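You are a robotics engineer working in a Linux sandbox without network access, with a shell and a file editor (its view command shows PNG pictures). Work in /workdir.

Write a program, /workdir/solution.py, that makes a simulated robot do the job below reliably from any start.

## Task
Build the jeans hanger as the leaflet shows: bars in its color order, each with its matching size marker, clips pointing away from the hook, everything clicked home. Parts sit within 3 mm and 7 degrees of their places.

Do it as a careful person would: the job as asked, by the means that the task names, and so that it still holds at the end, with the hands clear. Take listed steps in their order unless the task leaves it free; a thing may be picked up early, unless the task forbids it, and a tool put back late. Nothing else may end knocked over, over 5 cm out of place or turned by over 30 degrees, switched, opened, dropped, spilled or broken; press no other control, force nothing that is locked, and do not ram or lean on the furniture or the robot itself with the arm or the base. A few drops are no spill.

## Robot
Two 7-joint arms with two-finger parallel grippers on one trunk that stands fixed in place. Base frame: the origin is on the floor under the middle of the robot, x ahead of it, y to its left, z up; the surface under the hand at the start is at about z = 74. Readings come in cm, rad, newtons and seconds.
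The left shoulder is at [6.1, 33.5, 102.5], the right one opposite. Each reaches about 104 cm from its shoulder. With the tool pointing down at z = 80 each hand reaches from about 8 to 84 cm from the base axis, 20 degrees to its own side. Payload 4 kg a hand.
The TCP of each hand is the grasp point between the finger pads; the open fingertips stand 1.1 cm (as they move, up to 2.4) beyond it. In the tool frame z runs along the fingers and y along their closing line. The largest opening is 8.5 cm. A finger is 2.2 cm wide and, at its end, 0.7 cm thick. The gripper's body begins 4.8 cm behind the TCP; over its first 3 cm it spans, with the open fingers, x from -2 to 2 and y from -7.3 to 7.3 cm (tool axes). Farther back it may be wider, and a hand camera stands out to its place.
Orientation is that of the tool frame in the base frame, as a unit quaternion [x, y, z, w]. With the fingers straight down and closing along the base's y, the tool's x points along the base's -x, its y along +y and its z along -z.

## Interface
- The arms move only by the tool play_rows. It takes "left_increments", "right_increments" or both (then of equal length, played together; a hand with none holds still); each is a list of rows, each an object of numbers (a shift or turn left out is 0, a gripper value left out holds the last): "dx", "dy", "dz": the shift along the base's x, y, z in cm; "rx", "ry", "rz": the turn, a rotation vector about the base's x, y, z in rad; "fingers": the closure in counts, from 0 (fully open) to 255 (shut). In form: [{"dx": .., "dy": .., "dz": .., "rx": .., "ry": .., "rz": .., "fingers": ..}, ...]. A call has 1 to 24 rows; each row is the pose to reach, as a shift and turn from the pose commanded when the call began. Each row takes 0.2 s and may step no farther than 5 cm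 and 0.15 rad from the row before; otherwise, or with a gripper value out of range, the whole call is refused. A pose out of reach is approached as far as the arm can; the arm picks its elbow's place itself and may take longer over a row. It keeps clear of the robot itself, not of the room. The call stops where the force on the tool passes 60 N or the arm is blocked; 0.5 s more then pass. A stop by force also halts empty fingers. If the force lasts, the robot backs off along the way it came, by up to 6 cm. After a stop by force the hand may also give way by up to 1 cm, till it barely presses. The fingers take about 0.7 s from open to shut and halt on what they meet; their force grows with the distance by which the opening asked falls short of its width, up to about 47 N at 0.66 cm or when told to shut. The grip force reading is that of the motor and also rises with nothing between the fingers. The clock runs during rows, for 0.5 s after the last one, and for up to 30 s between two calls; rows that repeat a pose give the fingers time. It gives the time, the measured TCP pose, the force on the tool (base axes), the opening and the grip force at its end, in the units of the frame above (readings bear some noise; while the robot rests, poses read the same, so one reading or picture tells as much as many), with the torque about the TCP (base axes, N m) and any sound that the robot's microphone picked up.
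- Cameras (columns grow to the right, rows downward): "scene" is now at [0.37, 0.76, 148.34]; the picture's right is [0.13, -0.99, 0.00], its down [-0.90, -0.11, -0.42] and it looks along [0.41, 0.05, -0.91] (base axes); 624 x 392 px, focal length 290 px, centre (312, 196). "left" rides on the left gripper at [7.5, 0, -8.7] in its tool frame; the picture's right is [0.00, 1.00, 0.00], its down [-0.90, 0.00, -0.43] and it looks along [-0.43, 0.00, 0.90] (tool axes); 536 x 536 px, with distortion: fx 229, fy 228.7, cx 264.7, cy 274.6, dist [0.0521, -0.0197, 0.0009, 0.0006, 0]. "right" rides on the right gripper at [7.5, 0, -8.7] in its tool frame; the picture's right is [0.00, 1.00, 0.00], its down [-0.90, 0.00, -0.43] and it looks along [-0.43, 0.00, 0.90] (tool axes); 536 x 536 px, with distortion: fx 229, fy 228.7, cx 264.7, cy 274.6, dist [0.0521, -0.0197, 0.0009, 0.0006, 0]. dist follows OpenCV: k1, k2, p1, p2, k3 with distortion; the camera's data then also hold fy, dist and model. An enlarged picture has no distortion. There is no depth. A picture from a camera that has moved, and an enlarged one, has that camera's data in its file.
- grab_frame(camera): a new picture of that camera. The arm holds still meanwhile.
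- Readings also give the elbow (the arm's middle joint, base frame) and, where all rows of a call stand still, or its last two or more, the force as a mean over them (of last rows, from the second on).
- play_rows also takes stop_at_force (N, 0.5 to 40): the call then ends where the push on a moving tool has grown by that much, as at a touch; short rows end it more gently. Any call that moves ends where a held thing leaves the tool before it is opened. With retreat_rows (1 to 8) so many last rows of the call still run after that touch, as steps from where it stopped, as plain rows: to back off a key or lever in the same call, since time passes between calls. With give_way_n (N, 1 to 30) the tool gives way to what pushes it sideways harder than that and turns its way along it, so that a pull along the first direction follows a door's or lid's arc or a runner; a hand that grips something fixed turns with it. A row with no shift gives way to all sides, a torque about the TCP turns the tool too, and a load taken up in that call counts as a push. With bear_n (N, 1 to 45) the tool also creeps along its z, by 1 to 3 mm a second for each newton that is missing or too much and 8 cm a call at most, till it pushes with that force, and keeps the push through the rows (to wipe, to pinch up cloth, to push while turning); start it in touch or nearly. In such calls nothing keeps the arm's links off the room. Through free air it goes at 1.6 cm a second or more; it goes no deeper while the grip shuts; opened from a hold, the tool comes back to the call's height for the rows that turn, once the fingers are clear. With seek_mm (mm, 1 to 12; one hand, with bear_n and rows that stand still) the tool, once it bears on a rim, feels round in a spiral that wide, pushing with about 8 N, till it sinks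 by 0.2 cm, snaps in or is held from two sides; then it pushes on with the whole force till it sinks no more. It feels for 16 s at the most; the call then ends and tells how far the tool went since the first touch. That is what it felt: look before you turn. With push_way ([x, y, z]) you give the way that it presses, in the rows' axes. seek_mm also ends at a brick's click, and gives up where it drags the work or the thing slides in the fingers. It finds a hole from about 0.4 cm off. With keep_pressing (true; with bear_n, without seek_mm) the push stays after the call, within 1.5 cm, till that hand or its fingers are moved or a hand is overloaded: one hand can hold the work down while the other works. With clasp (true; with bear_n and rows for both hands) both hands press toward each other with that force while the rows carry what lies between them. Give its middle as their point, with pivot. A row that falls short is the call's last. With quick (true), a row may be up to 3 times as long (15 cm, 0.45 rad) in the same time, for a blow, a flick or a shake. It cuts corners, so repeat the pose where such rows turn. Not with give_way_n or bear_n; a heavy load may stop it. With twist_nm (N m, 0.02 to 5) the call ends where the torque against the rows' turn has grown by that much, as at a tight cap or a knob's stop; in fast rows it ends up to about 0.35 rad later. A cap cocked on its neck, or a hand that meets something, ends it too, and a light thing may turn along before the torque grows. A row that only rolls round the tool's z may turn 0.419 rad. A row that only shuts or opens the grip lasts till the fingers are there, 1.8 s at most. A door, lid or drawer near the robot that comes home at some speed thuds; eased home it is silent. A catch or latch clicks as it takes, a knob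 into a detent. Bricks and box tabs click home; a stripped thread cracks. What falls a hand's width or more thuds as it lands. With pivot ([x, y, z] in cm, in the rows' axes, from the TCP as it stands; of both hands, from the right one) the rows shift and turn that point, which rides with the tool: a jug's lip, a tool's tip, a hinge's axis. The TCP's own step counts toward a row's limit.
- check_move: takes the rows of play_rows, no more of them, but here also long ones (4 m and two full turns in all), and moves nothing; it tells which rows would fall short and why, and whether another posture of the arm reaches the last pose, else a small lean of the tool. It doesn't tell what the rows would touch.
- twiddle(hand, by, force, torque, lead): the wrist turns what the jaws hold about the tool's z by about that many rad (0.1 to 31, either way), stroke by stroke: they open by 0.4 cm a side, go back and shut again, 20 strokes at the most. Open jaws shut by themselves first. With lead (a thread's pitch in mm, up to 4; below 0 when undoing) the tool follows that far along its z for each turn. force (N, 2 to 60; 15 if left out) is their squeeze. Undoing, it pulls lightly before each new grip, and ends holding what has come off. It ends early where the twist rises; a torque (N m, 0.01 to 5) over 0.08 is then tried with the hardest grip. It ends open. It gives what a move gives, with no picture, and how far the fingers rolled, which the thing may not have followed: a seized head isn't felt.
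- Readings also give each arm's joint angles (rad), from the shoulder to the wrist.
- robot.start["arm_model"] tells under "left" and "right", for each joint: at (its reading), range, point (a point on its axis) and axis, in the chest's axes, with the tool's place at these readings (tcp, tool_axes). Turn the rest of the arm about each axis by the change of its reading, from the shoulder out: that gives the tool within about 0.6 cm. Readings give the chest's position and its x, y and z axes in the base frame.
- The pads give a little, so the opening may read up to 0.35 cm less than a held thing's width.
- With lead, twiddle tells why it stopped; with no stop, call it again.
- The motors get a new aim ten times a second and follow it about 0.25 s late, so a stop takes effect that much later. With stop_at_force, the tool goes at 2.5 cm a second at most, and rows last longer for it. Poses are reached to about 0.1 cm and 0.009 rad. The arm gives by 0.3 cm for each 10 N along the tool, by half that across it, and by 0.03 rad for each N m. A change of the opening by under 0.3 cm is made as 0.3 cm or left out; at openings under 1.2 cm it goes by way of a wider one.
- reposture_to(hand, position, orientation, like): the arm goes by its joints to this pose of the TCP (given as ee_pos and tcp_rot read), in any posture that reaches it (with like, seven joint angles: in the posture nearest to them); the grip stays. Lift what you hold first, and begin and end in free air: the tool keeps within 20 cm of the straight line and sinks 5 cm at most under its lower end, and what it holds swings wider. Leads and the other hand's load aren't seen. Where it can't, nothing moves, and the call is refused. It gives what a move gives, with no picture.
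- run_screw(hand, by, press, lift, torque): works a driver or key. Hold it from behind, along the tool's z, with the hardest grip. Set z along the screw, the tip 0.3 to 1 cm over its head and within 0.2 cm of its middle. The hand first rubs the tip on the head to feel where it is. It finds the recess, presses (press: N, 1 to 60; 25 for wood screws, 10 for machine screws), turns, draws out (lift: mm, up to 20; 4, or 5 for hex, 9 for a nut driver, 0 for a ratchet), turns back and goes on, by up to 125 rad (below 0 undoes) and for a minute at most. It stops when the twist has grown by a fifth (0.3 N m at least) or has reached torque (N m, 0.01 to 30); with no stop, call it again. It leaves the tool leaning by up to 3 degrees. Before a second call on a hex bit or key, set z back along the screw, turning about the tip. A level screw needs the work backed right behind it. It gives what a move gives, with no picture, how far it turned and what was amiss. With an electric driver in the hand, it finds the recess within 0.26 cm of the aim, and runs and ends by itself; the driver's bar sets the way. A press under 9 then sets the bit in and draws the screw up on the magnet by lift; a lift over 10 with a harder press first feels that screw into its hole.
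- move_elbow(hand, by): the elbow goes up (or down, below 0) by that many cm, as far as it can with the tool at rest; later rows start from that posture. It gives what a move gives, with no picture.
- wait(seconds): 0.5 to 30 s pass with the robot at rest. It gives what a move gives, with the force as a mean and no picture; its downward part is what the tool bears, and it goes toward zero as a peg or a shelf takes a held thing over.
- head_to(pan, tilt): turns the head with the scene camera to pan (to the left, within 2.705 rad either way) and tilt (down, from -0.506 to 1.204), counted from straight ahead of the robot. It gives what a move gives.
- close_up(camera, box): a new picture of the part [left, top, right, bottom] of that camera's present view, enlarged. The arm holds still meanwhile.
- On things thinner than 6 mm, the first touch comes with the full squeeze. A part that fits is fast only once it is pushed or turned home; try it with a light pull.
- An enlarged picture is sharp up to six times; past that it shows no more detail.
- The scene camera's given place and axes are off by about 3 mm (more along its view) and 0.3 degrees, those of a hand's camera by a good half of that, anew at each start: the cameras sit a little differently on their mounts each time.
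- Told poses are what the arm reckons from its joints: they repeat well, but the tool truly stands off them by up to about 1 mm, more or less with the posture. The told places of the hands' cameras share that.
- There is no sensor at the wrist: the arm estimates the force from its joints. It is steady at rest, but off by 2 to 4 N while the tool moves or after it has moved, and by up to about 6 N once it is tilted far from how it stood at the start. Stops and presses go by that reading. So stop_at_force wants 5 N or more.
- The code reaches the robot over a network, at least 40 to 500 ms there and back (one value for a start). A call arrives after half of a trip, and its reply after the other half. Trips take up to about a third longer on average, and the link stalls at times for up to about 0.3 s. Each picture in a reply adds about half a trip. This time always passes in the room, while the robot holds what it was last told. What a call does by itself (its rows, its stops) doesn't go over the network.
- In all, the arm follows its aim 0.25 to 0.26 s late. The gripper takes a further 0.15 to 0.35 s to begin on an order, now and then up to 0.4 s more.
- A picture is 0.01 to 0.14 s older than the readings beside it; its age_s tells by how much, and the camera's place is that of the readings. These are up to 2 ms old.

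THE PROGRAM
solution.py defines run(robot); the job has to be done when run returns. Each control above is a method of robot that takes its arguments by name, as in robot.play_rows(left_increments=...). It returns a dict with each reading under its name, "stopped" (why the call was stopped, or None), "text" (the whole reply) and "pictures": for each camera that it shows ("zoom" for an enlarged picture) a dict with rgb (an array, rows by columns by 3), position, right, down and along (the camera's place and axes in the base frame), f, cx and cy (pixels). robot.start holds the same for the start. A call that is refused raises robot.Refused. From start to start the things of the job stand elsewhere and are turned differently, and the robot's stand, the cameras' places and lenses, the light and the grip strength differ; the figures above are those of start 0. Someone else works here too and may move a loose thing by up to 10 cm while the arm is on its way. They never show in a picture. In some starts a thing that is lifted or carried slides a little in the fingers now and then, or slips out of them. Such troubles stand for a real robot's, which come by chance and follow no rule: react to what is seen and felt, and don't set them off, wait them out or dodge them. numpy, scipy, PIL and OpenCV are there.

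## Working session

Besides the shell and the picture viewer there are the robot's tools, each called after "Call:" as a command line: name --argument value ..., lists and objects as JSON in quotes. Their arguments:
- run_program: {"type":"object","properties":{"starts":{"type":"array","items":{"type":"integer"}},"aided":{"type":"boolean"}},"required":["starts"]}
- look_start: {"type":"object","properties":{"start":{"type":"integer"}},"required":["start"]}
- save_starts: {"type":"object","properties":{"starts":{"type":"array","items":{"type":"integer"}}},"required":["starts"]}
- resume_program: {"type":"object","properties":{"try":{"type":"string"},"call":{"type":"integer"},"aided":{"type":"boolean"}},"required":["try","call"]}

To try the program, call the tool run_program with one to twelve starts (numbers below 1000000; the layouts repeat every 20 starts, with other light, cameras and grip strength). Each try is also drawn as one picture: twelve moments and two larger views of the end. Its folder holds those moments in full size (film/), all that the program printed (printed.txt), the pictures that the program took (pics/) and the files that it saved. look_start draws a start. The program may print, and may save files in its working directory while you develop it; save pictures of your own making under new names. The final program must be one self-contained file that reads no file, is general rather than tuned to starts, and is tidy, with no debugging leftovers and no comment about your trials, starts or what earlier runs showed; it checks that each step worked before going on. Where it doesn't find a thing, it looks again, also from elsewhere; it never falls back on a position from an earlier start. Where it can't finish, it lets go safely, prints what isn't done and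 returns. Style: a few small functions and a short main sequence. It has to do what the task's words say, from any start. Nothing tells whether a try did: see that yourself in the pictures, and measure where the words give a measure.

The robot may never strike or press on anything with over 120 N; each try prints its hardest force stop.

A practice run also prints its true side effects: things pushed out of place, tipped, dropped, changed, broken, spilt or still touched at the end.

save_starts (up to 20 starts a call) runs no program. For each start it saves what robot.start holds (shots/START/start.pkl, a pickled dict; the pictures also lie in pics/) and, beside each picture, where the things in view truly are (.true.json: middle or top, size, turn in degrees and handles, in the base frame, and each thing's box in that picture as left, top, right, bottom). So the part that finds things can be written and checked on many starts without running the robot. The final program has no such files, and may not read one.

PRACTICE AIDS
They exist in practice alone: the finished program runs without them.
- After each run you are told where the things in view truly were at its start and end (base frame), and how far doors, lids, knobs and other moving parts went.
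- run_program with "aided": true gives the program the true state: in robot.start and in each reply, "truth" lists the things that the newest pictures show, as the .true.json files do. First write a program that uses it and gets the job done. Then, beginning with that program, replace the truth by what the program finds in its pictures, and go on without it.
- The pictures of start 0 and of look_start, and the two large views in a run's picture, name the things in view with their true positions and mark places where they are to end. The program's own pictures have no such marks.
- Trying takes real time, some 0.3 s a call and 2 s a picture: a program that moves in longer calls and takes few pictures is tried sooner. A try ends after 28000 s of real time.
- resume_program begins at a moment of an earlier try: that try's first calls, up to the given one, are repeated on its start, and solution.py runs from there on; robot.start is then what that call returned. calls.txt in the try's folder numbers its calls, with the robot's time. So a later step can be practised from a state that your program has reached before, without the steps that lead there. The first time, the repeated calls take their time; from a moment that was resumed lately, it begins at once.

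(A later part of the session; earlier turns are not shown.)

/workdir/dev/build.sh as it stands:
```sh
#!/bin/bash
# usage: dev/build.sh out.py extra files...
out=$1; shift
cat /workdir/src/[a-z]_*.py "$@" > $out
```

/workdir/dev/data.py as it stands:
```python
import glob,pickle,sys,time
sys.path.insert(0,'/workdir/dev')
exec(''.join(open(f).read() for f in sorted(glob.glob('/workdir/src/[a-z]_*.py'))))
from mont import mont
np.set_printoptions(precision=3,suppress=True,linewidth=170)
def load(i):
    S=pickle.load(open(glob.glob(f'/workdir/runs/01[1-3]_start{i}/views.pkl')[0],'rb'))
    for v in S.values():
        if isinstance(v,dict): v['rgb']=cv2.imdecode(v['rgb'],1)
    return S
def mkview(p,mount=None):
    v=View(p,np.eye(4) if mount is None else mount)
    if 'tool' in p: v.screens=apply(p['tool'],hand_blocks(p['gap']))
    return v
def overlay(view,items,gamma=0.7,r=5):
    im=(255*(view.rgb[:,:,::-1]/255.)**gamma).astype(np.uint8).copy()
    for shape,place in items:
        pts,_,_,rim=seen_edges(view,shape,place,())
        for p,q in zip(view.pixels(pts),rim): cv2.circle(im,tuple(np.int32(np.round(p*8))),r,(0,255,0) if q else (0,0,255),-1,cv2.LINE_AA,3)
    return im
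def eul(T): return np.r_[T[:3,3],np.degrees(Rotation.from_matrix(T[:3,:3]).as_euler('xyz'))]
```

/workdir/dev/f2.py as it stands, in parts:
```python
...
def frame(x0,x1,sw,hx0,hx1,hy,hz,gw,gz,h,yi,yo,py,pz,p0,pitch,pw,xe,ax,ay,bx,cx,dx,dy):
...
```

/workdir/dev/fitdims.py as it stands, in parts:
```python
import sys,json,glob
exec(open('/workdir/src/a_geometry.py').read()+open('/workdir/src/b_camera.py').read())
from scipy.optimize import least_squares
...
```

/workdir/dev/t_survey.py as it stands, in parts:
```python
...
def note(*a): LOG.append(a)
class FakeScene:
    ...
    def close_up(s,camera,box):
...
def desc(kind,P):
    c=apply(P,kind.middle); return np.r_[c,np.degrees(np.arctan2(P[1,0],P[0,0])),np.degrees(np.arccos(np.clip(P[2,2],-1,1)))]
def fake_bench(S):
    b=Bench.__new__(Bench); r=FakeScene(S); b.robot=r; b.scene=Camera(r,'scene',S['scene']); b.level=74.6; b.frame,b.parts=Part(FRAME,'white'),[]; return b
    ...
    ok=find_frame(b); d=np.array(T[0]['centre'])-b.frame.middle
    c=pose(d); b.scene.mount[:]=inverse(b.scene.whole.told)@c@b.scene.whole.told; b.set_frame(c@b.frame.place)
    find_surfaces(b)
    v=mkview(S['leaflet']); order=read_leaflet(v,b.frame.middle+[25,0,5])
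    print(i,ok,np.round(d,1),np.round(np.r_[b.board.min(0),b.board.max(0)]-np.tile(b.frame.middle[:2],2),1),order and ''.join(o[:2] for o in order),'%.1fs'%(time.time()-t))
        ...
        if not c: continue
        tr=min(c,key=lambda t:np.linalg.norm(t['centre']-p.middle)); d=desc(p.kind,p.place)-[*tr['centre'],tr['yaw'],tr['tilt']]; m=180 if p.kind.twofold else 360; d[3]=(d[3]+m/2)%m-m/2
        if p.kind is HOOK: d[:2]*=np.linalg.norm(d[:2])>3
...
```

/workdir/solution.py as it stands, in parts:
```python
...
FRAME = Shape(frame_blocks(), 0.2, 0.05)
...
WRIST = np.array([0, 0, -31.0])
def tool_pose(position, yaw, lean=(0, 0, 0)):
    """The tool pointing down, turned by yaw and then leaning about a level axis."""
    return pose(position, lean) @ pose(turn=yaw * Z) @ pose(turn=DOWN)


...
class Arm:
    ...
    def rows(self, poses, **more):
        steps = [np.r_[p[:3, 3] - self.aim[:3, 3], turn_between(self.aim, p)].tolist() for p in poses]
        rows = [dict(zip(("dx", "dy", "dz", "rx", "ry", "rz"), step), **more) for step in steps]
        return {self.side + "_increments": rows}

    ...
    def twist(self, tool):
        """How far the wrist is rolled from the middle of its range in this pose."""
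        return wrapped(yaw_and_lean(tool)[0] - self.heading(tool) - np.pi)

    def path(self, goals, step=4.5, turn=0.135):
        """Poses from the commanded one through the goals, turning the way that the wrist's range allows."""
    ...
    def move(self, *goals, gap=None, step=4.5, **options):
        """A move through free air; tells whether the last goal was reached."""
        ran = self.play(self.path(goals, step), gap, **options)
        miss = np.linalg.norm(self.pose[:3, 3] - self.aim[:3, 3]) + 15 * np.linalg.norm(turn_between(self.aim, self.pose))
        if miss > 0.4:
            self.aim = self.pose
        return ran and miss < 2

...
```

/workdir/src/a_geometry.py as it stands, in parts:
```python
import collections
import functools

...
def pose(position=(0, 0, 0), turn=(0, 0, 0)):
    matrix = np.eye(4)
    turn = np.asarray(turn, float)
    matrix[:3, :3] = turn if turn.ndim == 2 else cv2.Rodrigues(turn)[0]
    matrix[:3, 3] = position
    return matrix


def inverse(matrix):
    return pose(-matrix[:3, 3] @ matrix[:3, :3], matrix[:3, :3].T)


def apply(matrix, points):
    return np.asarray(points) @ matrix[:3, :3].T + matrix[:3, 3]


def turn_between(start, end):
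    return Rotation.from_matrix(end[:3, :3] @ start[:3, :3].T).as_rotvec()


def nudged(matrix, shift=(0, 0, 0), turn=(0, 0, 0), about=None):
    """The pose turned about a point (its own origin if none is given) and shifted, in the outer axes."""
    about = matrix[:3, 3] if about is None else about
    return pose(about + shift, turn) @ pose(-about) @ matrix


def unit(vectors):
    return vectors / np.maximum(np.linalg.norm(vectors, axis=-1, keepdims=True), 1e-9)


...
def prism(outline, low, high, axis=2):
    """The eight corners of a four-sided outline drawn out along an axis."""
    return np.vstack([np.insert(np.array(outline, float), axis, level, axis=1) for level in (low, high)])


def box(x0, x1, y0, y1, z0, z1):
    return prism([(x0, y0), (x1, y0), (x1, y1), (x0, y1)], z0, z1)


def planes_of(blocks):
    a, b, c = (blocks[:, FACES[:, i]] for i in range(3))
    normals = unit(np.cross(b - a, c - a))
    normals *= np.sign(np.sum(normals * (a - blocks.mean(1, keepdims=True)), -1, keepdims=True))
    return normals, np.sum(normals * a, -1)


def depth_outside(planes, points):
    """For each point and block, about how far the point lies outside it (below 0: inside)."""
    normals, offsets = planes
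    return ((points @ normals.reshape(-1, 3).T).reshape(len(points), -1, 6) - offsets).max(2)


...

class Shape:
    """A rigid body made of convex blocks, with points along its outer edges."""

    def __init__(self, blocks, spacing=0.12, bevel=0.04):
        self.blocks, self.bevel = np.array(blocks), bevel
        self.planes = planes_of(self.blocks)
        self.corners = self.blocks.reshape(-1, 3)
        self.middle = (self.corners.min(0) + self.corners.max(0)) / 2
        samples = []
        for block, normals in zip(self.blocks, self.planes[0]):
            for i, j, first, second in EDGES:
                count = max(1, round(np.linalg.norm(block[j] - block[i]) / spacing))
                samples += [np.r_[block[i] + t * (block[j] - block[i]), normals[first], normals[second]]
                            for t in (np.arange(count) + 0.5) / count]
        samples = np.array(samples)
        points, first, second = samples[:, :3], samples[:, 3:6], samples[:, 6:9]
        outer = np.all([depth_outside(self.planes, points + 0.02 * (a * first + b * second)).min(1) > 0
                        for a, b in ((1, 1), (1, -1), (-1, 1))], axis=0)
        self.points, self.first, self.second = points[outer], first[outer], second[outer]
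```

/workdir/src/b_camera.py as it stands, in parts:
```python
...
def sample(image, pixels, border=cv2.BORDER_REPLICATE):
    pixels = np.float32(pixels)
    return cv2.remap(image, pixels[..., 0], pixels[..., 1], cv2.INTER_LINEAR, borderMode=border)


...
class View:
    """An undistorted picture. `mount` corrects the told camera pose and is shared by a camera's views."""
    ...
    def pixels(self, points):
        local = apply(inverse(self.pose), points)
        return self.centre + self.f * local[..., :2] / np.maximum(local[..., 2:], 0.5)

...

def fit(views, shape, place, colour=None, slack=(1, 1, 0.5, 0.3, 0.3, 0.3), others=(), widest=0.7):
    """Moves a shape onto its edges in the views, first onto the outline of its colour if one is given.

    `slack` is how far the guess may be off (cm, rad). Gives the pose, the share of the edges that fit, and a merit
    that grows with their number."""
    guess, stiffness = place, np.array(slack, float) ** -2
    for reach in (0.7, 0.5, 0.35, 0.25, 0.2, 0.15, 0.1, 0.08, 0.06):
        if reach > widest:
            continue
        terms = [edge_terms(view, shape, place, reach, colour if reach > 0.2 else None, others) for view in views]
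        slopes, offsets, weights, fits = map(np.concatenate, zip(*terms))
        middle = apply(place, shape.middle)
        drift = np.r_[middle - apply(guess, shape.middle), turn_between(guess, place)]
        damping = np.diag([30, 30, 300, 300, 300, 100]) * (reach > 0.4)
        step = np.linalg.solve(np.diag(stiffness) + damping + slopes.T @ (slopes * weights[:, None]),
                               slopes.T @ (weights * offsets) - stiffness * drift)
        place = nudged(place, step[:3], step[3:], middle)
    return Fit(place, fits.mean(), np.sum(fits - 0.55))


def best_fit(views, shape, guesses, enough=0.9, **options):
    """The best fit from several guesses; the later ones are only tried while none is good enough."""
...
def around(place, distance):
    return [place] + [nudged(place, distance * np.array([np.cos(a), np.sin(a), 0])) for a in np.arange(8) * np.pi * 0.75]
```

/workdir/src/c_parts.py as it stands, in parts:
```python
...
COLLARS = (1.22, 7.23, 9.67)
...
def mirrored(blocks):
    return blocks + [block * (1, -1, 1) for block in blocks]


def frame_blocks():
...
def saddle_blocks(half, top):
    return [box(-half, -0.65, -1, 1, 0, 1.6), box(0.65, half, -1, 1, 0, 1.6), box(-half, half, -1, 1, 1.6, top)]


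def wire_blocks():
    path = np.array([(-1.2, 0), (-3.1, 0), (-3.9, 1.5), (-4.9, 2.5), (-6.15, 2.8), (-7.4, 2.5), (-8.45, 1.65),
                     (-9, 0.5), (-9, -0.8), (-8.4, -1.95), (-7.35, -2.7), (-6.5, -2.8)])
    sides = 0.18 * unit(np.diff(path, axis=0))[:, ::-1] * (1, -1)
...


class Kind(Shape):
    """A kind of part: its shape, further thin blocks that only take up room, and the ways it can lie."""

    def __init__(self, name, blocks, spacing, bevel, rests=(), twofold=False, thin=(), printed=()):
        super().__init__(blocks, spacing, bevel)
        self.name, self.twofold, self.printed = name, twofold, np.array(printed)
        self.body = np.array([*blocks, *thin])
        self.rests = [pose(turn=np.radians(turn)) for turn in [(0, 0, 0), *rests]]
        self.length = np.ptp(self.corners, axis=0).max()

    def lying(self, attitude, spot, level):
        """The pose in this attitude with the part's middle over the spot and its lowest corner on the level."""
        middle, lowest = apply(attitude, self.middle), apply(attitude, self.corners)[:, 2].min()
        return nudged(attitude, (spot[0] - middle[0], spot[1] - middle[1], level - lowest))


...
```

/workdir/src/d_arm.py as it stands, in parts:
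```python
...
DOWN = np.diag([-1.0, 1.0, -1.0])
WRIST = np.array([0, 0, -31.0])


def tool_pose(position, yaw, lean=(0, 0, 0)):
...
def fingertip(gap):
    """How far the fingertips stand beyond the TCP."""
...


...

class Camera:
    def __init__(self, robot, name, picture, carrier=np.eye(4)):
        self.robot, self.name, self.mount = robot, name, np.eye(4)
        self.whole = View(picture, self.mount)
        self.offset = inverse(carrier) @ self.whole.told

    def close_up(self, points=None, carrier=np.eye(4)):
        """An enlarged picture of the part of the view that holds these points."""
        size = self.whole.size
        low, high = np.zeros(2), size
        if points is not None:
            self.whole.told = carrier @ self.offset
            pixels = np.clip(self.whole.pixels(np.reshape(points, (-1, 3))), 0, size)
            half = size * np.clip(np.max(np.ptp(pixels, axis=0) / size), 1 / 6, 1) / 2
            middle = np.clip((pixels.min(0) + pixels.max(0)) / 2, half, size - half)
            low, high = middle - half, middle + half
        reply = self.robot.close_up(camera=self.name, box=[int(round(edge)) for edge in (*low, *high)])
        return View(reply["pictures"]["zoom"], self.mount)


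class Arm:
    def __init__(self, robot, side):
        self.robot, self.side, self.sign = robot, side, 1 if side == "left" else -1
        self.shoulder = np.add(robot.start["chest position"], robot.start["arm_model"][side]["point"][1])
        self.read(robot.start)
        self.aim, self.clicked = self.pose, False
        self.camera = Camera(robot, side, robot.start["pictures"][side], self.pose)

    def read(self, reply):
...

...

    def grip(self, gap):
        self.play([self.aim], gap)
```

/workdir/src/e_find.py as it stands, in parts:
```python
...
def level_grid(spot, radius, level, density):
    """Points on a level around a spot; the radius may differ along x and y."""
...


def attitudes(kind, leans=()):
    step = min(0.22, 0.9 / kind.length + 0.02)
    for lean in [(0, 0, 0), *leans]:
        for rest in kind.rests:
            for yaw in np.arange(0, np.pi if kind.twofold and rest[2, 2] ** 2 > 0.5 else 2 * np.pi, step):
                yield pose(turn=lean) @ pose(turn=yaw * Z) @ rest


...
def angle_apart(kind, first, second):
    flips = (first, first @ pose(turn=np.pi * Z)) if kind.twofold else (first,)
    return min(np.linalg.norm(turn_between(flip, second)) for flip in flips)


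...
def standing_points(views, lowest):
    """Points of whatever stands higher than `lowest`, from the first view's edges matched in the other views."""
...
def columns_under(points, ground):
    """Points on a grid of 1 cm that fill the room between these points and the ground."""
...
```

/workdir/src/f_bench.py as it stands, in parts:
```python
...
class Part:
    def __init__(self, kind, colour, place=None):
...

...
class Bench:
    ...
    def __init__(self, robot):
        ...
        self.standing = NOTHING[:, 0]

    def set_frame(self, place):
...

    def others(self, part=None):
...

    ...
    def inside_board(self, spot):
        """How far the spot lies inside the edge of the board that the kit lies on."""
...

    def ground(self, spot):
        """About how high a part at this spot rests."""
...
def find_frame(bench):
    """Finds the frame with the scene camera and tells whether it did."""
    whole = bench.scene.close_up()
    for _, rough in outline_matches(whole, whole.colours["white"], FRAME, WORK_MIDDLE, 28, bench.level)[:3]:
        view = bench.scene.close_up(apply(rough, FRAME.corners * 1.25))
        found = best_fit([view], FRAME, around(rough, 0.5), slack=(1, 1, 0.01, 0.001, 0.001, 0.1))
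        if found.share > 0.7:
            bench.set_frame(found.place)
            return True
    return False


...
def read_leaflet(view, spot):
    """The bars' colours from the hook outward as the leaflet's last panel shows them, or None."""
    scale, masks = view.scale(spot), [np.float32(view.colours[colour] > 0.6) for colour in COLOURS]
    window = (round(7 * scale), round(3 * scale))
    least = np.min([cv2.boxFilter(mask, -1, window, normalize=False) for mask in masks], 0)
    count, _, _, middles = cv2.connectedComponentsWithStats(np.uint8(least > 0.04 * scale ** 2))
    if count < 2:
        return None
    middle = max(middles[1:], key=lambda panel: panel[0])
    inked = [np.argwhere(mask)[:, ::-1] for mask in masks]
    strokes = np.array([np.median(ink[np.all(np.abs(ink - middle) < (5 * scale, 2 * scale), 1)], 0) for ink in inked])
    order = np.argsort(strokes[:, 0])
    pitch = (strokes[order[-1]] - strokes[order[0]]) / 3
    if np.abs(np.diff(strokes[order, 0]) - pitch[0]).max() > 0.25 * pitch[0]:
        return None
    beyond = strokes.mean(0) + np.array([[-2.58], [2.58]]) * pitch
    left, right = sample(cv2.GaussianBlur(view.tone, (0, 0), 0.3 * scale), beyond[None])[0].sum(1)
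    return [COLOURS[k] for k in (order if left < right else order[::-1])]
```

View /tmp/m.png

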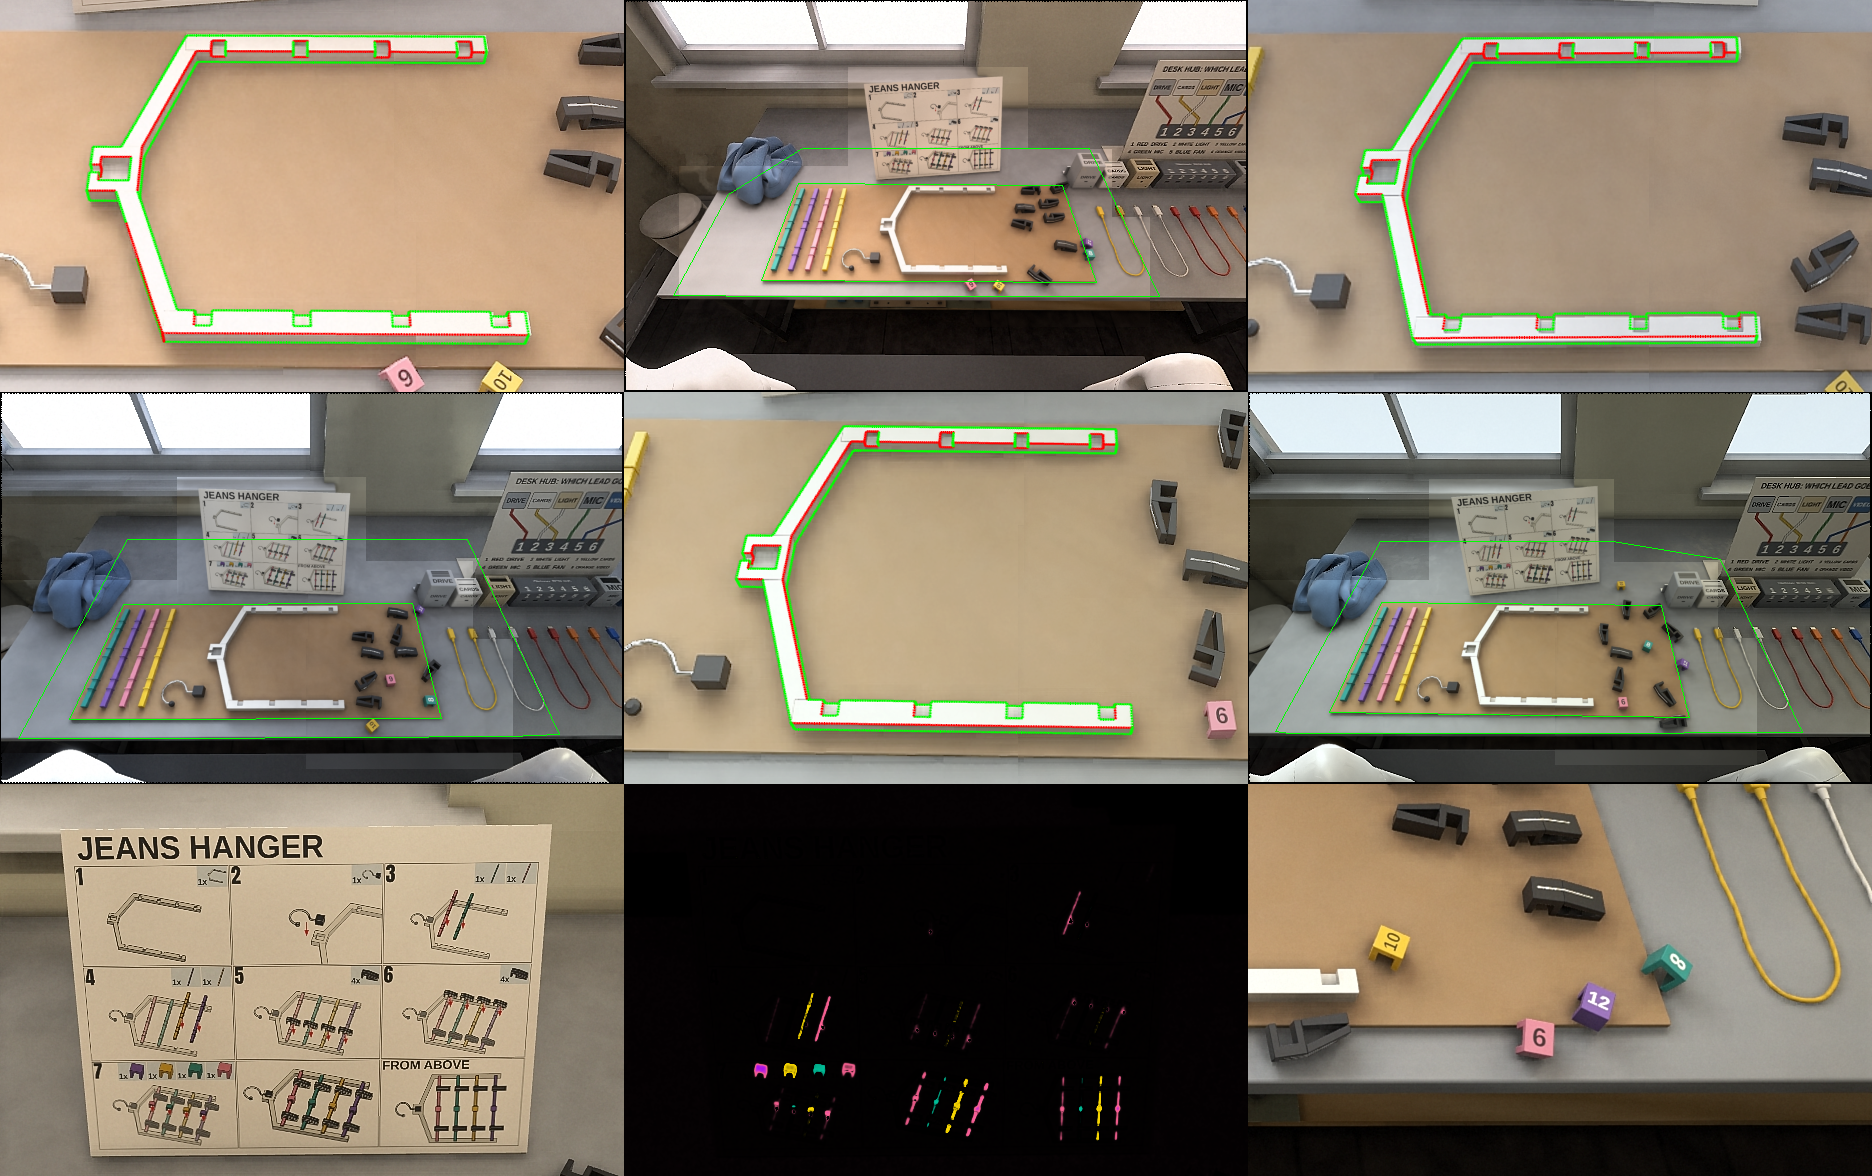

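```bash
cd /workdir; python3 - <<'E'
s=open('src/f_bench.py').read()
s=s.replace('''around(rough, 0.5), slack=(1, 1, 0.01, 0.001, 0.001, 0.1))
        if found.share > 0.7:''','''around(rough, 0.5), slack=(1, 1, 0.5, 0.002, 0.002, 0.1))
        if found.share > 0.6:''')
s=s.replace('''    scale, masks = view.scale(spot),''','''    paper = np.median(sample(view.rgb, view.pixels(level_grid(spot, (1, 10), spot[2], 3))), (0, 1))
    view.rgb = view.rgb * paper.mean() / paper
    scale, masks = view.scale(spot),''')
open('src/f_bench.py','w').write(s)
s=open('src/b_camera.py').read()
s=s.replace('''class Shape''','''class Shape''')
open('src/b_camera.py','w').write(s)
s=open('src/a_geometry.py').read()
s=s.replace('''    def __init__(self, blocks, spacing=0.12, bevel=0.04):''','''    def __init__(self, blocks, spacing, bevel=0.0, only=lambda x, y, z: True):''').replace('''for a, b in ((1, 1), (1, -1), (-1, 1))], axis=0)''','''for a, b in ((1, 1), (1, -1), (-1, 1))], axis=0) & only(*points.T)''')
open('src/a_geometry.py','w').write(s)
s=open('src/d_arm.py').read()
s=s.replace('''class Camera:''','''def pad_outline(gap):
    """The edges of the finger pads that the hand's camera sees against the table."""
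    tip, side = fingertip(gap) - 0.08, gap / 2

    def clear(x, y, z):
        inner = np.abs(y) < side + 0.01
        return (z > tip - 0.6) & ~(inner & (x > 0.89)) | inner & (x < -1.09) & (z > tip - 2.5)

    return Shape(mirrored([box(-1.1, 0.9, side, side + 0.75, tip - 3.75, tip)]), 0.05, only=clear)


class Camera:''')
s=s.replace('''        return View(reply["pictures"]["zoom"], self.mount)
''','''        return View(reply["pictures"]["zoom"], self.mount)

    def correct(self, view, seen, true):
        """Corrects the mount by a thing that the view shows at another pose than its true one."""
        self.mount[:] = inverse(view.told) @ true @ inverse(seen) @ view.pose
''')
s+='''
    def calibrate(self):
        """Finds where the camera sits on the hand from the pads' edges, and tells whether it did."""
        view = self.camera.close_up(apply(self.pose, box(-2, 2, -self.gap / 2 - 1.5, self.gap / 2 + 1.5, -2, 3)), self.pose)
        guesses = [nudged(self.pose, 0.3 * way) for way in (0 * X, X, -X, Y, -Y, Z, -Z)]
        found = best_fit([view], pad_outline(self.gap), guesses, 0.97, slack=(0.3, 0.3, 0.3, 1e-3, 1e-3, 1e-3), widest=0.5)
        note(self.side, 'calibrate', found.share, (inverse(self.pose) @ found.place)[:3, 3])
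        if found.share > 0.85:
            self.camera.correct(view, found.place, self.pose)
        return found.share > 0.85
'''
open('src/d_arm.py','w').write(s)
s=open('dev/t_survey.py').read()
s=s.replace("c=pose(d); b.scene.mount[:]=inverse(b.scene.whole.told)@c@b.scene.whole.told; b.set_frame(c@b.frame.place)","F=FRAME.lying(pose(turn=np.radians(T[0]['yaw'])*Z),T[0]['centre'],74.6); b.scene.correct(b.scene.whole,b.frame.place,F); b.set_frame(F)").replace("b.frame.middle+[25,0,5]","b.frame.middle+[25,0,8]")
open('dev/t_survey.py','w').write(s)
E
cat > /tmp/v.py <<'E'
__name__='x'
exec(open('/workdir/dev/t_survey.py').read())
R=[]
for i in range(20):
    S=load(i); b=fake_bench(S); T=S['truth']; ok=find_frame(b)
    o=read_leaflet(mkview(S['leaflet']),b.frame.middle+[25,0,8]); out=[]
    for s in ('left','right'):
        p=S[s+'_fingers0']; a=Arm.__new__(Arm); a.side=s; a.pose=p['tool']; a.gap=p['gap']; a.camera=Camera(None,s,p,a.pose); a.camera.close_up=lambda *k:View(p,a.camera.mount)
        c=a.calibrate(); V=[mkview(S[f'{s}_stereo{k}'],a.camera.mount) for k in (0,1,2)]
        f=best_fit(V,FRAME,around(FRAME.lying(pose(turn=-np.pi/2*Z),b.frame.middle,74.5),0.5),slack=(1,1,.5,.005,.005,.1))
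        d=desc(FRAME,f.place)-[*T[0]['centre'],T[0]['yaw'],0]; out.append(f'{c} {f.share:.2f} {np.round(d,2)}'); R.append(d)
    print(i,ok,o and ''.join(k[:2] for k in o),*out)
print(np.mean(R,0),np.std(R,0))
E
python3 /tmp/v.py
```

```text
0 True piteyepu True 0.58 [ 0.05 -0.09  0.18  0.05  0.33] True 0.72 [-0.13  0.05  0.2   0.22  0.03]
1 True piteyepu True 0.70 [-0.02  0.01  0.1  -0.63  0.09] True 0.80 [ 0.15 -0.05  0.19 -0.5   0.13]
2 True piteyepu True 0.62 [-0.   -0.02  0.17  0.04  0.42] True 0.75 [-0.08 -0.02  0.06  0.02  0.03]
3 True piteyepu True 0.66 [ 0.1  -0.03  0.09  0.43  0.32] True 0.78 [ 0.1   0.19 -0.19  0.23  0.19]
4 True piteyepu True 0.80 [0.11 0.03 0.01 0.14 0.5 ] True 0.75 [ 0.2   0.06 -0.07  0.06  0.43]
5 True piteyepu True 0.65 [-0.05  0.01  0.1  -0.76  0.18] True 0.62 [-0.01  0.08  0.12 -0.3   0.17]
6 True piteyepu True 0.59 [-0.06  0.01  0.14 -0.27  0.31] True 0.80 [-0.05  0.03  0.2  -0.07  0.2 ]
7 True piteyepu True 0.81 [-0.02 -0.    0.12  0.06  0.36] True 0.60 [ 0.08 -0.58  0.19  0.01  0.32]
8 True piteyepu True 0.61 [-0.03  0.2   0.08  0.06  0.21] True 0.48 [ 0.05 -0.28  0.07 -0.01  0.02]
9 True piteyepu True 0.78 [-0.05 -0.04  0.04  0.2   0.39] True 0.77 [-0.01  0.02  0.15  0.06  0.04]
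10 True piteyepu True 0.72 [ 0.18 -0.01  0.15  0.    0.28] True 0.64 [-0.04  0.01  0.03 -0.02  0.06]
11 True piteyepu True 0.77 [-0.06 -0.01  0.1   0.2   0.23] True 0.76 [-0.09 -0.11  0.03 -0.03  0.09]
12 True piteyepu True 0.76 [-0.   -0.09  0.12 -0.02  0.23] True 0.72 [-0.01  0.14 -0.06 -0.14  0.03]
13 True piteyepu True 0.82 [ 0.09 -0.01  0.06  0.05  0.38] True 0.70 [-0.    0.17 -0.13  0.01  0.41]
14 True piteyepu True 0.75 [-0.09 -0.06 -0.09  0.13  0.55] True 0.60 [ 0.11  0.04 -0.22  0.1   0.28]
15 True piteyepu True 0.71 [-0.04  0.03  0.04 -0.22  0.34] True 0.80 [ 0.07  0.17  0.27 -0.11  0.25]
16 True piteyepu True 0.78 [ 0.05 -0.07  0.14  0.1   0.13] True 0.76 [ 0.03 -0.05  0.2   0.07  0.11]
17 True piteyepu True 0.85 [-0.08 -0.02  0.07 -0.1   0.19] True 0.79 [ 0.12 -0.    0.1   0.01  0.26]
18 True piteyepu True 0.75 [ 0.01  0.1  -0.   -0.1   0.25] True 0.47 [ 0.08  0.09 -0.29  0.1   0.16]
19 True piteyepu True 0.70 [ 0.05  0.18  0.04 -0.11  0.34] True 0.75 [ 0.01  0.25 -0.02 -0.24  0.17]
[ 0.018  0.008  0.062 -0.032  0.235] [0.078 0.136 0.12  0.223 0.136]
```

```bash
cd /workdir; cat > dev/e9.py <<'E'

def note(*a): pass
np.set_printoptions(precision=2,suppress=True,linewidth=170)
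def run(robot):
    L,R=[Arm(robot,s) for s in ('left','right')]
    park=lambda a: tool_pose([22,a.sign*66,100],a.sign*np.pi*0.75)
    L.move(park(L)); R.move(tool_pose([45,-20,86],np.pi))
    shown=0
    for spot in ([32,-15],[45,-20],[58,-20],[45,35]):
        out=[]
        for yaw in np.radians(np.arange(0,360,30)):
            T=tool_pose([*spot,77],yaw)@pose(turn=[0,np.radians(58),0])
            if T[2,0]<0: T=tool_pose([*spot,77],yaw)@pose(turn=[0,-np.radians(58),0])
            P=R.path([nudged(T,[0,0,7]),T],step=25,turn=0.4)
            r=robot.check_move(**R.rows(P))
            if shown<1 or (shown<4 and 'short' in r['text']): print(list(r),r['text']); shown+=1
            out.append('%d:%s d%.0f t%.0f'%(round(np.degrees(yaw)),r['text'][:0]+str(len(r['text'])),np.linalg.norm(apply(T,WRIST)-R.shoulder),np.degrees(R.twist(T))))
        print(spot,' | '.join(out))
E
dev/build.sh solution.py dev/e9.py
```

```text
(no output)
```

Call:
run_program --starts '[0]' --aided true

```text
start 0: the program ran to its end; ended at 23 s after 51 calls; force stops 0; side effects: none; picture: runs/014_start0/film.png
truly, at the start (base frame, cm): hanger frame middle [45.1, 4.4, 75.4], turned -90.0 degrees; hanger hook middle [34.5, 26.1, 75.7], turned -90.0 degrees; pink hanger bar middle [45.1, 39.5, 75.3], turned -90.0 degrees; teal hanger bar middle [45.1, 48.5, 75.3], turned -90.0 degrees; yellow hanger bar middle [45.1, 35.0, 75.3], turned -90.0 degrees; purple hanger bar middle [45.1, 44.0, 75.3], turned -90.0 degrees; hanger clip middle [38.8, -21.4, 75.8], turned -84.0 degrees; hanger clip middle [44.7, -21.4, 75.8], turned -98.0 degrees; hanger clip middle [53.0, -18.0, 75.6], turned -13.0 degrees; hanger clip middle [63.7, -24.9, 75.3], turned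 38.0 degrees; hanger clip middle [38.4, -30.4, 75.8], turned -98.0 degrees; hanger clip middle [47.6, -29.7, 75.6], turned 92.0 degrees; hanger clip middle [51.1, -37.6, 75.0], turned 153.0 degrees; hanger clip middle [59.9, -31.7, 75.6], turned 3.0 degrees; pink size marker middle [30.2, -17.4, 75.7], turned -37.0 degrees; teal size marker middle [34.4, -37.6, 75.0], turned -18.0 degrees
truly, at the end (base frame, cm): hanger frame middle [45.1, 4.4, 75.4], turned -90.0 degrees; hanger hook middle [34.5, 26.1, 75.7], turned -90.0 degrees; pink hanger bar middle [45.1, 39.5, 75.3], turned -90.0 degrees; teal hanger bar middle [45.1, 48.5, 75.3], turned -90.0 degrees; yellow hanger bar middle [45.1, 35.0, 75.3], turned -90.0 degrees; purple hanger bar middle [45.1, 44.0, 75.3], turned -90.0 degrees; hanger clip middle [38.8, -21.4, 75.8], turned -84.0 degrees; hanger clip middle [44.7, -21.4, 75.8], turned -98.0 degrees; hanger clip middle [53.0, -18.0, 75.6], turned -13.0 degrees; hanger clip middle [63.7, -24.9, 75.3], turned 38.0 degrees; hanger clip middle [38.4, -30.4, 75.8], turned -98.0 degrees; hanger clip middle [47.6, -29.7, 75.6], turned 92.0 degrees; hanger clip middle [51.1, -37.6, 75.0], turned 153.0 degrees; hanger clip middle [59.9, -31.7, 75.6], turned 3.0 degrees; pink size marker middle [30.2, -17.4, 75.7], turned -37.0 degrees; teal size marker middle [34.4, -37.6, 75.0], turned -18.0 degrees
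['stopped', 'text', 'every row is in reach', 'truth', 'pictures'] every row is in reach
['stopped', 'text', 'right hand would fall short', 'truth', 'pictures'] right hand would fall short: row 4 (row 4: the arm would meet the robot's body; short by 5.5 cm and 0.0 rad; another posture of the arm reaches the last pose)
['stopped', 'text', 'right hand would fall short', 'truth', 'pictures'] right hand would fall short: row 2, 3, 4 (row 2: joint 4 at its end (1 is at the shoulder); short by 2.3 cm and 0.157 rad; no clear posture reaches the last pose from here; it does with the tool turned by [0.0, -0.262, 0.0] rad about the base axes)
['stopped', 'text', 'right hand would fall short', 'truth', 'pictures'] right hand would fall short: row 2, 3, 4 (row 2: joint 4 at its end (1 is at the shoulder); short by 2.8 cm and 0.209 rad; no clear posture reaches the last pose from here; it does with the tool turned by [0.017, -0.419, -0.314] rad about the base axes)
[32, -15] 0:21 d56 t161 | 30:21 d59 t177 | 60:21 d58 t-166 | 90:21 d53 t-149 | 120:21 d44 t-132 | 150:158 d33 t-114 | 180:248 d21 t-90 | 210:253 d11 t-26 | 240:250 d17 t78 | 270:21 d29 t107 | 300:21 d41 t126 | 330:21 d50 t144
[45, -20] 0:21 d68 t168 | 30:21 d68 t-173 | 60:21 d64 t-155 | 90:21 d57 t-135 | 120:21 d46 t-114 | 150:21 d33 t-88 | 180:251 d21 t-46 | 210:247 d19 t29 | 240:21 d29 t80 | 270:21 d42 t108 | 300:21 d54 t130 | 330:21 d63 t150
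[58, -20] 0:252 d80 t170 | 30:250 d80 t-169 | 60:249 d75 t-149 | 90:21 d66 t-127 | 120:21 d54 t-103 | 150:21 d41 t-72 | 180:21 d31 t-27 | 210:21 d31 t30 | 240:21 d41 t73 | 270:21 d55 t104 | 300:21 d67 t128 | 330:249 d76 t150
[45, 35] 0:179 d95 t134 | 30:183 d103 t157 | 60:186 d106 t180 | 90:175 d103 t-157 | 120:172 d95 t-134 | 150:248 d84 t-109 | 180:21 d70 t-79 | 210:21 d58 t-43 | 240:21 d53 t-0 | 270:21 d58 t43 | 300:21 d70 t79 | 330:252 d84 t108
```

```bash
cd /workdir; python3 - <<'E'
s=open('src/c_parts.py').read()
a=s.index('class Kind(Shape)')
s=s[:a]+'''Grip = collections.namedtuple("Grip", "across spot width")


class Kind(Shape):
    """A kind of part.

    `rests` are the ways it can lie other than upright, `grips` the closing lines, pad places and widths by which it
    can be held (the first seats it), `drop` is how far it sinks past the rim of its seat, `thin` are blocks that only
    take up room, and `printed` are points of its printed patch."""

    def __init__(self, name, blocks, spacing, bevel, grips=(), drop=0, rests=(), twofold=False, thin=(), printed=()):
        super().__init__(blocks, spacing, bevel)
        self.name, self.grips, self.drop, self.printed = name, [Grip(*grip) for grip in grips], drop, np.array(printed)
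        self.rests = [pose(turn=np.radians(turn)) for turn in [(0, 0, 0), *rests]]
        self.flips = [np.eye(4), pose(turn=np.pi * Z)][:1 + twofold]
        self.cloud = Shape([*blocks, *thin], 0.5).points
        self.length = np.ptp(self.corners, axis=0).max()

    def lying(self, attitude, spot, level):
        """The pose in this attitude with the part's middle over the spot and its lowest corner on the level."""
        middle, lowest = apply(attitude, self.middle), apply(attitude, self.corners)[:, 2].min()
        return nudged(attitude, (spot[0] - middle[0], spot[1] - middle[1], level - lowest))

    def settled(self, place):
        """The pose turned onto the side that is nearest to lying flat, and the angle of that turn."""
        up = max([*place[:3, :3].T, *-place[:3, :3].T], key=lambda axis: axis[2])
        angle = np.arccos(min(up[2], 1))
        return nudged(place, turn=angle * unit(np.cross(up, Z)), about=apply(place, self.middle)), angle


FRAME = Kind("frame", frame_blocks(), 0.2, 0.05)
HOOK = Kind("hook", [box(-1.2, 1.2, -1.1, 1.1, 0.1, 2.2), box(-6.45, -5.55, -3.25, -2.35, 0.3, 1.2)], 0.1, 0.01,
            grips=[(Y, (0, 0, 2.0), 2.2)], drop=1.1, thin=wire_blocks())
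BAR = Kind("bar", [box(-0.6, 0.6, -14, 14, 0, 1.2)]
           + mirrored([box(-0.76, 0.76, y - 0.14, y + 0.14, 0, 1.4) for y in COLLARS]), 0.15, 0.12,
           grips=[(X, (0, 3.2, 1.0), 1.2)], drop=0.8, twofold=True)
CLIP = Kind("clip", saddle_blocks(1.2, 2.4) + [prism([(1.2, 0), (4.6, 0), (4.6, 0.77), (1.2, 0.47)], -1, 1, 1),
                                               prism([(1.2, 1.84), (4.6, 0.87), (4.6, 1.39), (1.2, 2.4)], -1, 1, 1)],
            0.12, 0.04, grips=[(X, (1.7, 0, 1.15), 5.8), (X, (1.7, 0, 1.5), 5.8), (Z, (0.3, 0, 1.2), 2.4),
                               (Y, (0.4, 0, 1.4), 2.0), (Y, (2.5, 0, 1.2), 2.0)],
            drop=1.8, rests=[(90, 0, 0), (-90, 0, 0), (0, 180, 0), (0, 163, 0), (0, -90, 0)])
MARKER = Kind("marker", saddle_blocks(1.15, 2.2), 0.1, 0.04,
              grips=[(X, (0, 0, 1.15), 2.3), (X, (0, 0, 1.5), 2.3), (Y, (0, 0, 1.4), 2.0), (Z, (0, 0, 1.1), 2.2)],
              drop=1.8, rests=[(90, 0, 0), (0, 90, 0), (180, 0, 0)], twofold=True,
              printed=[(x / 10, y / 10, 2.2) for x in range(-5, 6) for y in range(-5, 6)])
'''
open('src/c_parts.py','w').write(s)
s=open('src/e_find.py').read()
s=s.replace("np.pi if kind.twofold and rest[2, 2] ** 2 > 0.5 else 2 * np.pi","2 * np.pi / (len(kind.flips) if rest[2, 2] ** 2 > 0.5 else 1)")
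s=s.replace('''    flips = (first, first @ pose(turn=np.pi * Z)) if kind.twofold else (first,)
    return min(np.linalg.norm(turn_between(flip, second)) for flip in flips)''','''    return min(np.linalg.norm(turn_between(first @ flip, second)) for flip in kind.flips)''')
open('src/e_find.py','w').write(s)
s=open('src/b_camera.py').read()
s=s.replace("others=(), widest=0.7):","others=(), widest=0.7, axes=np.eye(3)):").replace("""`slack` is how far the guess may be off (cm, rad). Gives the pose, the share of the edges that fit, and a merit
    that grows with their number.""","""`slack` is how far the guess may be off along and about the `axes` (cm, rad). Gives the pose, the share of the
    edges that fit, and a merit that grows with their number.""")
s=s.replace("    guess, stiffness = place, np.array(slack, float) ** -2\n","    guess, basis = place, np.kron(np.eye(2), axes)\n    stiffness = basis / np.square(slack) @ basis.T\n").replace("np.diag(stiffness) + damping","stiffness + damping").replace("stiffness * drift","stiffness @ drift")
open('src/b_camera.py','w').write(s)
s=open('src/d_arm.py').read()
s=s.replace('''WRIST = np.array([0, 0, -31.0])
''','''WRIST = np.array([0, 0, -31.0])
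WRIST_BLOCKS = np.array([box(-5.3, 4.5, -4.5, 4.5, -36, -8.5), box(4.5, 9.8, -2.5, 2.5, -14, -7.8), box(4.5, 7.7, -4.5, 4.5, -17, -14)])
''')
s=s.replace('''    def grip(self, gap):''','''    def in_range(self, tool):
        return 27 < np.linalg.norm(apply(tool, WRIST) - self.shoulder) < 70 and abs(self.twist(tool)) < 2.55

    def reaches(self, *goals):
        """Asks the robot whether the arm gets through these poses."""
        return "every row is in reach" in self.robot.check_move(**self.rows(self.path(goals, 40, 0.7)))["text"]

    def grip(self, gap):''')
open('src/d_arm.py','w').write(s)
s=open('dev/t_survey.py').read()
s=s.replace("180 if p.kind.twofold else 360","360/len(p.kind.flips)")
open('dev/t_survey.py','w').write(s)
E
cat > src/g_plan.py <<'E'


# ---------------------------------------------------------------- choosing grasps

LEANS = np.radians([0, -12, -24, 20, 48, 58])
BUILT_ROOM = planes_of(box(-27, 23, -16.5, 16.5, -5, 5)[None])

Grasp = collections.namedtuple("Grasp", "cost arm tool width opening")
Plan = collections.namedtuple("Plan", "cost part grasp goal seats")


@functools.lru_cache
def hand_shape(*gaps):
    blocks = np.concatenate([WRIST_BLOCKS, *map(hand_blocks, gaps)])
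    return planes_of(blocks), blocks.reshape(-1, 3)


class Room:
    """What a hand has to keep clear of while it handles a part."""

    def __init__(self, bench, part=None):
        self.bench = bench
        self.low = np.vstack([apply(other.place, other.kind.cloud) for other in bench.others(part)])

    def clearance(self, tool, *gaps, low=True):
        """How far the hand at these openings stays from the things around, counted up to 1 cm; 0 on the ground."""
        (planes, corners), least = hand_shape(*gaps), 1
        for corner in apply(tool, corners):
            if corner[2] < self.bench.level + 0.25 and (corner[2] < TABLE + 0.3 or self.bench.inside_board(corner) > -0.8):
                return 0
        for points, margin in ((self.bench.standing, 0.5), (self.low, 0))[:1 + low]:
            local = apply(inverse(tool), points)
            local = local[np.all((local > corners.min(0) - 1.5) & (local < corners.max(0) + 1.5), 1)]
            least = min(least, depth_outside(planes, local).min() - margin) if len(local) else least
        return least

    def free_spots(self, kind, near):
        """Spots on the board, beside the hanger, with room for such a part: the near and roomy ones first."""
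        spots = level_grid(WORK_MIDDLE, WORK_REACH, self.bench.level, 0.6).reshape(-1, 3)
        room = np.min([cKDTree(np.vstack([self.low, self.bench.standing])[:, :2]).query(spots[:, :2])[0],
                       depth_outside(BUILT_ROOM, apply(inverse(self.bench.frame.place), spots))[:, 0] + 1,
                       [self.bench.inside_board(spot) for spot in spots]], 0) - kind.length / 2
        order = np.argsort(np.linalg.norm(spots - near, axis=1) - 12 * np.minimum(room, 3))
        return spots[order[room[order] > 1.2]]


def grasp_along(room, arm, place, grip, closing, approach):
    """The deepest and roomiest grasp with this closing line and approach, or None."""
    spot, found = apply(place, grip.spot), []
    for depth in (0.55, 0.35, 0.15):
        tool = pose(spot + (depth - fingertip(grip.width)) * approach, np.column_stack([np.cross(closing, approach), closing, approach]))
        for play in (1.2, 0.6) if arm.in_range(tool) else ():
            clear = room.clearance(tool, grip.width, grip.width + play)
            cost = 3 * max(0.8 - clear, 0) + (1.2 - play) + 3 * (0.55 - depth) + 0.1 * abs(arm.twist(tool)) + arm.parked
            found += [Grasp(cost, arm, tool, grip.width, grip.width + play)] if clear > 0.1 else []
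            if clear > 0.8:
                return min(found, key=lambda grasp: grasp.cost)
    return min(found, key=lambda grasp: grasp.cost, default=None)


def seating_plans(room, part, place, seat):
    """Ways to take a part that is about upright straight to its seat."""
    kind, grip = part.kind, part.kind.grips[0]
    for arm, flip, side in itertools.product(room.bench.arms, kind.flips, (1, -1)[:3 - len(kind.flips)]):
        taken = place @ flip
        grasp = place[2, 2] > 0.86 and grasp_along(room, arm, taken, grip, side * taken[:3, :3] @ grip.across, -taken[:3, 2])
        for seat_flip in kind.flips if grasp else ():
            tool = room.bench.frame.place @ seat @ seat_flip @ inverse(taken) @ grasp.tool
            if arm.in_range(tool) and room.clearance(tool, grip.width, low=False) > 0.5:
                yield Plan(grasp.cost + 0.2 * abs(arm.twist(tool)), part, grasp, tool, True)


def turning_grasps(room, kind, place):
    """Grasps of a part, each with a lean for putting it down and the attitude in which it then lies: (cost, ...)."""
    options = []
    for arm, grip, side, lean in itertools.product(room.bench.arms, kind.grips, (1, -1), LEANS):
        closing = side * place[:3, :3] @ grip.across
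        approach = apply(pose(turn=-lean * closing), unit(closing * closing[2] - Z))
        grasp = abs(closing[2]) < 0.5 and grasp_along(room, arm, place, grip, closing, approach)
        for last_lean in LEANS if grasp else ():
            tool = pose(turn=DOWN) @ pose(turn=-last_lean * Y)
            held = tool @ inverse(grasp.tool) @ place
            (lying, tipping), lowest = kind.settled(held), apply(held, kind.corners)[:, 2].min()
            fall = max(0, lowest + 0.3 - apply(tool, hand_shape(grip.width)[1])[:, 2].min())
            if tipping < 0.44 and fall < 0.5:
                cost = grasp.cost + 4 * tipping + 4 * fall + abs(lean) + 0.3 * abs(last_lean) - 10 * lying[2, 2]
                shift = -apply(held, kind.middle) * (1, 1, 0) + (0.05 + fall - lowest) * Z
                options.append((cost, grasp, nudged(tool, shift), kind.lying(lying, (0, 0), 0)))
    return sorted(options, key=lambda option: option[0])


def leads_on(room, part, place, seat):
    """Whether the part could be seated from this pose, or at least be turned more upright."""
    if place[2, 2] > 0.86:
        return any(plan.cost < 2 + plan.grasp.arm.parked for plan in seating_plans(room, part, place, seat))
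    return any(lying[2, 2] > place[2, 2] + 0.5 for *_, lying in turning_grasps(room, part.kind, place))


def staging_plans(room, part, seat):
    """Ways to put a part down on a free spot of the board, more upright or easier to take than it is now."""
    spots = room.free_spots(part.kind, part.middle)
    for cost, grasp, tool, lying in turning_grasps(room, part.kind, part.place) if len(spots) else ():
        arm = grasp.arm
        for spot in spots[:600:3]:
            moves = [pose(spot, yaw * Z) for yaw in np.arange(12) * np.pi / 6]
            for move in sorted(moves, key=lambda move: abs(arm.twist(move @ tool))):
                if (arm.in_range(move @ tool) and room.clearance(move @ tool, grasp.width, grasp.width + 1.2) > 0.7
                        and leads_on(room, part, move @ lying, seat)):
                    yield Plan(cost + 20, part, grasp, move @ tool, False)
                    break
            else:
                continue
            break


def best_plan(bench, parts, seat):
    """The best way to bring one of these parts to the seat, or a step nearer to it; None if there is none."""
    rooms = [Room(bench, part) for part in parts]
    direct = [plan for room, part in zip(rooms, parts) for plan in seating_plans(room, part, part.place, seat)]
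    staged = (plan for room, part in sorted(zip(rooms, parts), key=lambda pair: ease(*pair))
              for plan in itertools.islice(staging_plans(room, part, seat), 6))
    for plan in itertools.chain(sorted(direct, key=lambda plan: plan.cost), staged):
        if plan.grasp.arm.reaches(*(nudged(tool, height * Z) for tool in (plan.grasp.tool, plan.goal) for height in (6, 0, 6))):
            return plan
    return None


def ease(room, part):
    return min((option[0] for option in turning_grasps(room, part.kind, part.place)), default=np.inf)
E
sed -i 's/^import functools$/import functools\nimport itertools/' src/a_geometry.py
sed -i 's/self.aim, self.clicked = self.pose, False/self.aim, self.clicked, self.parked = self.pose, False, False/' src/d_arm.py
python3 - <<'E'
exec(open('/workdir/dev/data.py').read())
T=pose(turn=DOWN)@pose(turn=-1.0*Y); print(T[:3,:3])
p=pose(turn=-1.0*Y); print(apply(p,-Z))
E
cat > dev/t_stand.py <<'E'
__name__='x'
exec(open('/workdir/dev/t_survey.py').read())
for i in map(int,sys.argv[1:]):
    S=load(i); P=[]
    for s in ('left','right'):
        p=S[s+'_fingers0']; a=Arm.__new__(Arm); a.side=s; a.pose=p['tool']; a.gap=p['gap']; a.camera=Camera(None,s,p,a.pose); a.camera.close_up=lambda *k:View(p,a.camera.mount)
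        a.calibrate(); P.append(standing_points([mkview(S[f'{s}_stereo{k}'],a.camera.mount) for k in (0,1,2)],78.5))
    pickle.dump(columns_under(np.vstack(P),74),open(f'/workdir/dev/cache/stand{i}.pkl','wb'))
E
export OMP_NUM_THREADS=1; ( (python3 dev/t_survey.py 0 1 2 3 4 5 6 7 8 9; python3 dev/t_stand.py 0 1 2 3 4 5 6 7 8 9) > /tmp/a.txt 2>&1 &  (python3 dev/t_survey.py 10 11 12 13 14 15 16 17 18 19; python3 dev/t_stand.py 10 11 12 13 14 15 16 17 18 19) > /tmp/b.txt 2>&1; wait); cat /tmp/a.txt /tmp/b.txt | grep -v "pics\|True"
```

```text
[[-0.54   0.     0.841]
 [ 0.     1.     0.   ]
 [-0.841  0.    -0.54 ]]
[ 0.841  0.    -0.54 ]
   black clip 0.49 [ 21. -26.] 1.10 | 0.47 [ 46. -32.] 1.53
   black clip 0.49 [ 21. -26.] 1.10 | 0.45 [ 39. -16.] 1.53
   black clip 0.49 [ 21. -26.] 1.10 | 0.30 [50. 63.] 0.57 | 0.25 [ 57. -51.] 0.72 | 0.25 [29. 27.] 0.91 | 0.24 [ 66. -53.] 0.58
   pink marker 0.63 [32. -8.] 1.02 | 0.25 [82.  9.] 0.89
   BAD pink marker 20 [-0.2  0.2  0.1 -2.3 56.6]
   black hook 0.31 [58. 53.] 0.38 | 0.29 [55. 58.] 0.44 | 0.29 [69. 58.] 0.63 | 0.24 [61. 58.] 0.26 | 0.23 [60. 48.] 0.37
   MISSING black hook
   pink marker 0.65 [ 39. -24.] 1.13 | 0.23 [79.  0.] 0.76
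   BAD pink marker 0 [ 0.1  0.  -0.1  3.7 86.3]
   yellow marker 0.65 [ 31. -23.] 1.18 | 0.61 [ 50. -49.] 0.68
   BAD pink marker 0 [ 0.1  0.  -0.1  0.4 87.4]
   BAD pink marker 18 [ -0.2   0.3   0.1 -71.7  69.2]
   yellow marker 0.68 [ 61. -15.] 1.24 | 0.63 [ 55. -45.] 0.94 | 0.59 [ 55. -39.] 0.84
   BAD pink marker 0 [ 0.1 -0.1 -0.1  0.9 86.7]
   BAD pink marker 20 [-0.   0.2  0.3 50.  75.6]
   BAD pink marker 0 [ 0.1 -0.  -0.1 -1.4 86.6]
   yellow marker 0.68 [ 39. -21.] 1.17 | 0.62 [ 55. -49.] 0.87
   black clip 0.40 [ 32. -14.] 1.08 | 0.38 [ 61. -41.] 1.39
   black clip 0.40 [ 32. -14.] 1.08 | 0.31 [59. 54.] 0.60 | 0.30 [57. 58.] 0.51 | 0.25 [ 68. -53.] 0.87 | 0.24 [38. 17.] 0.75
   yellow marker 0.73 [ 32. -12.] 1.11 | 0.66 [ 50. -45.] 0.90 | 0.59 [ 50. -39.] 1.02
```

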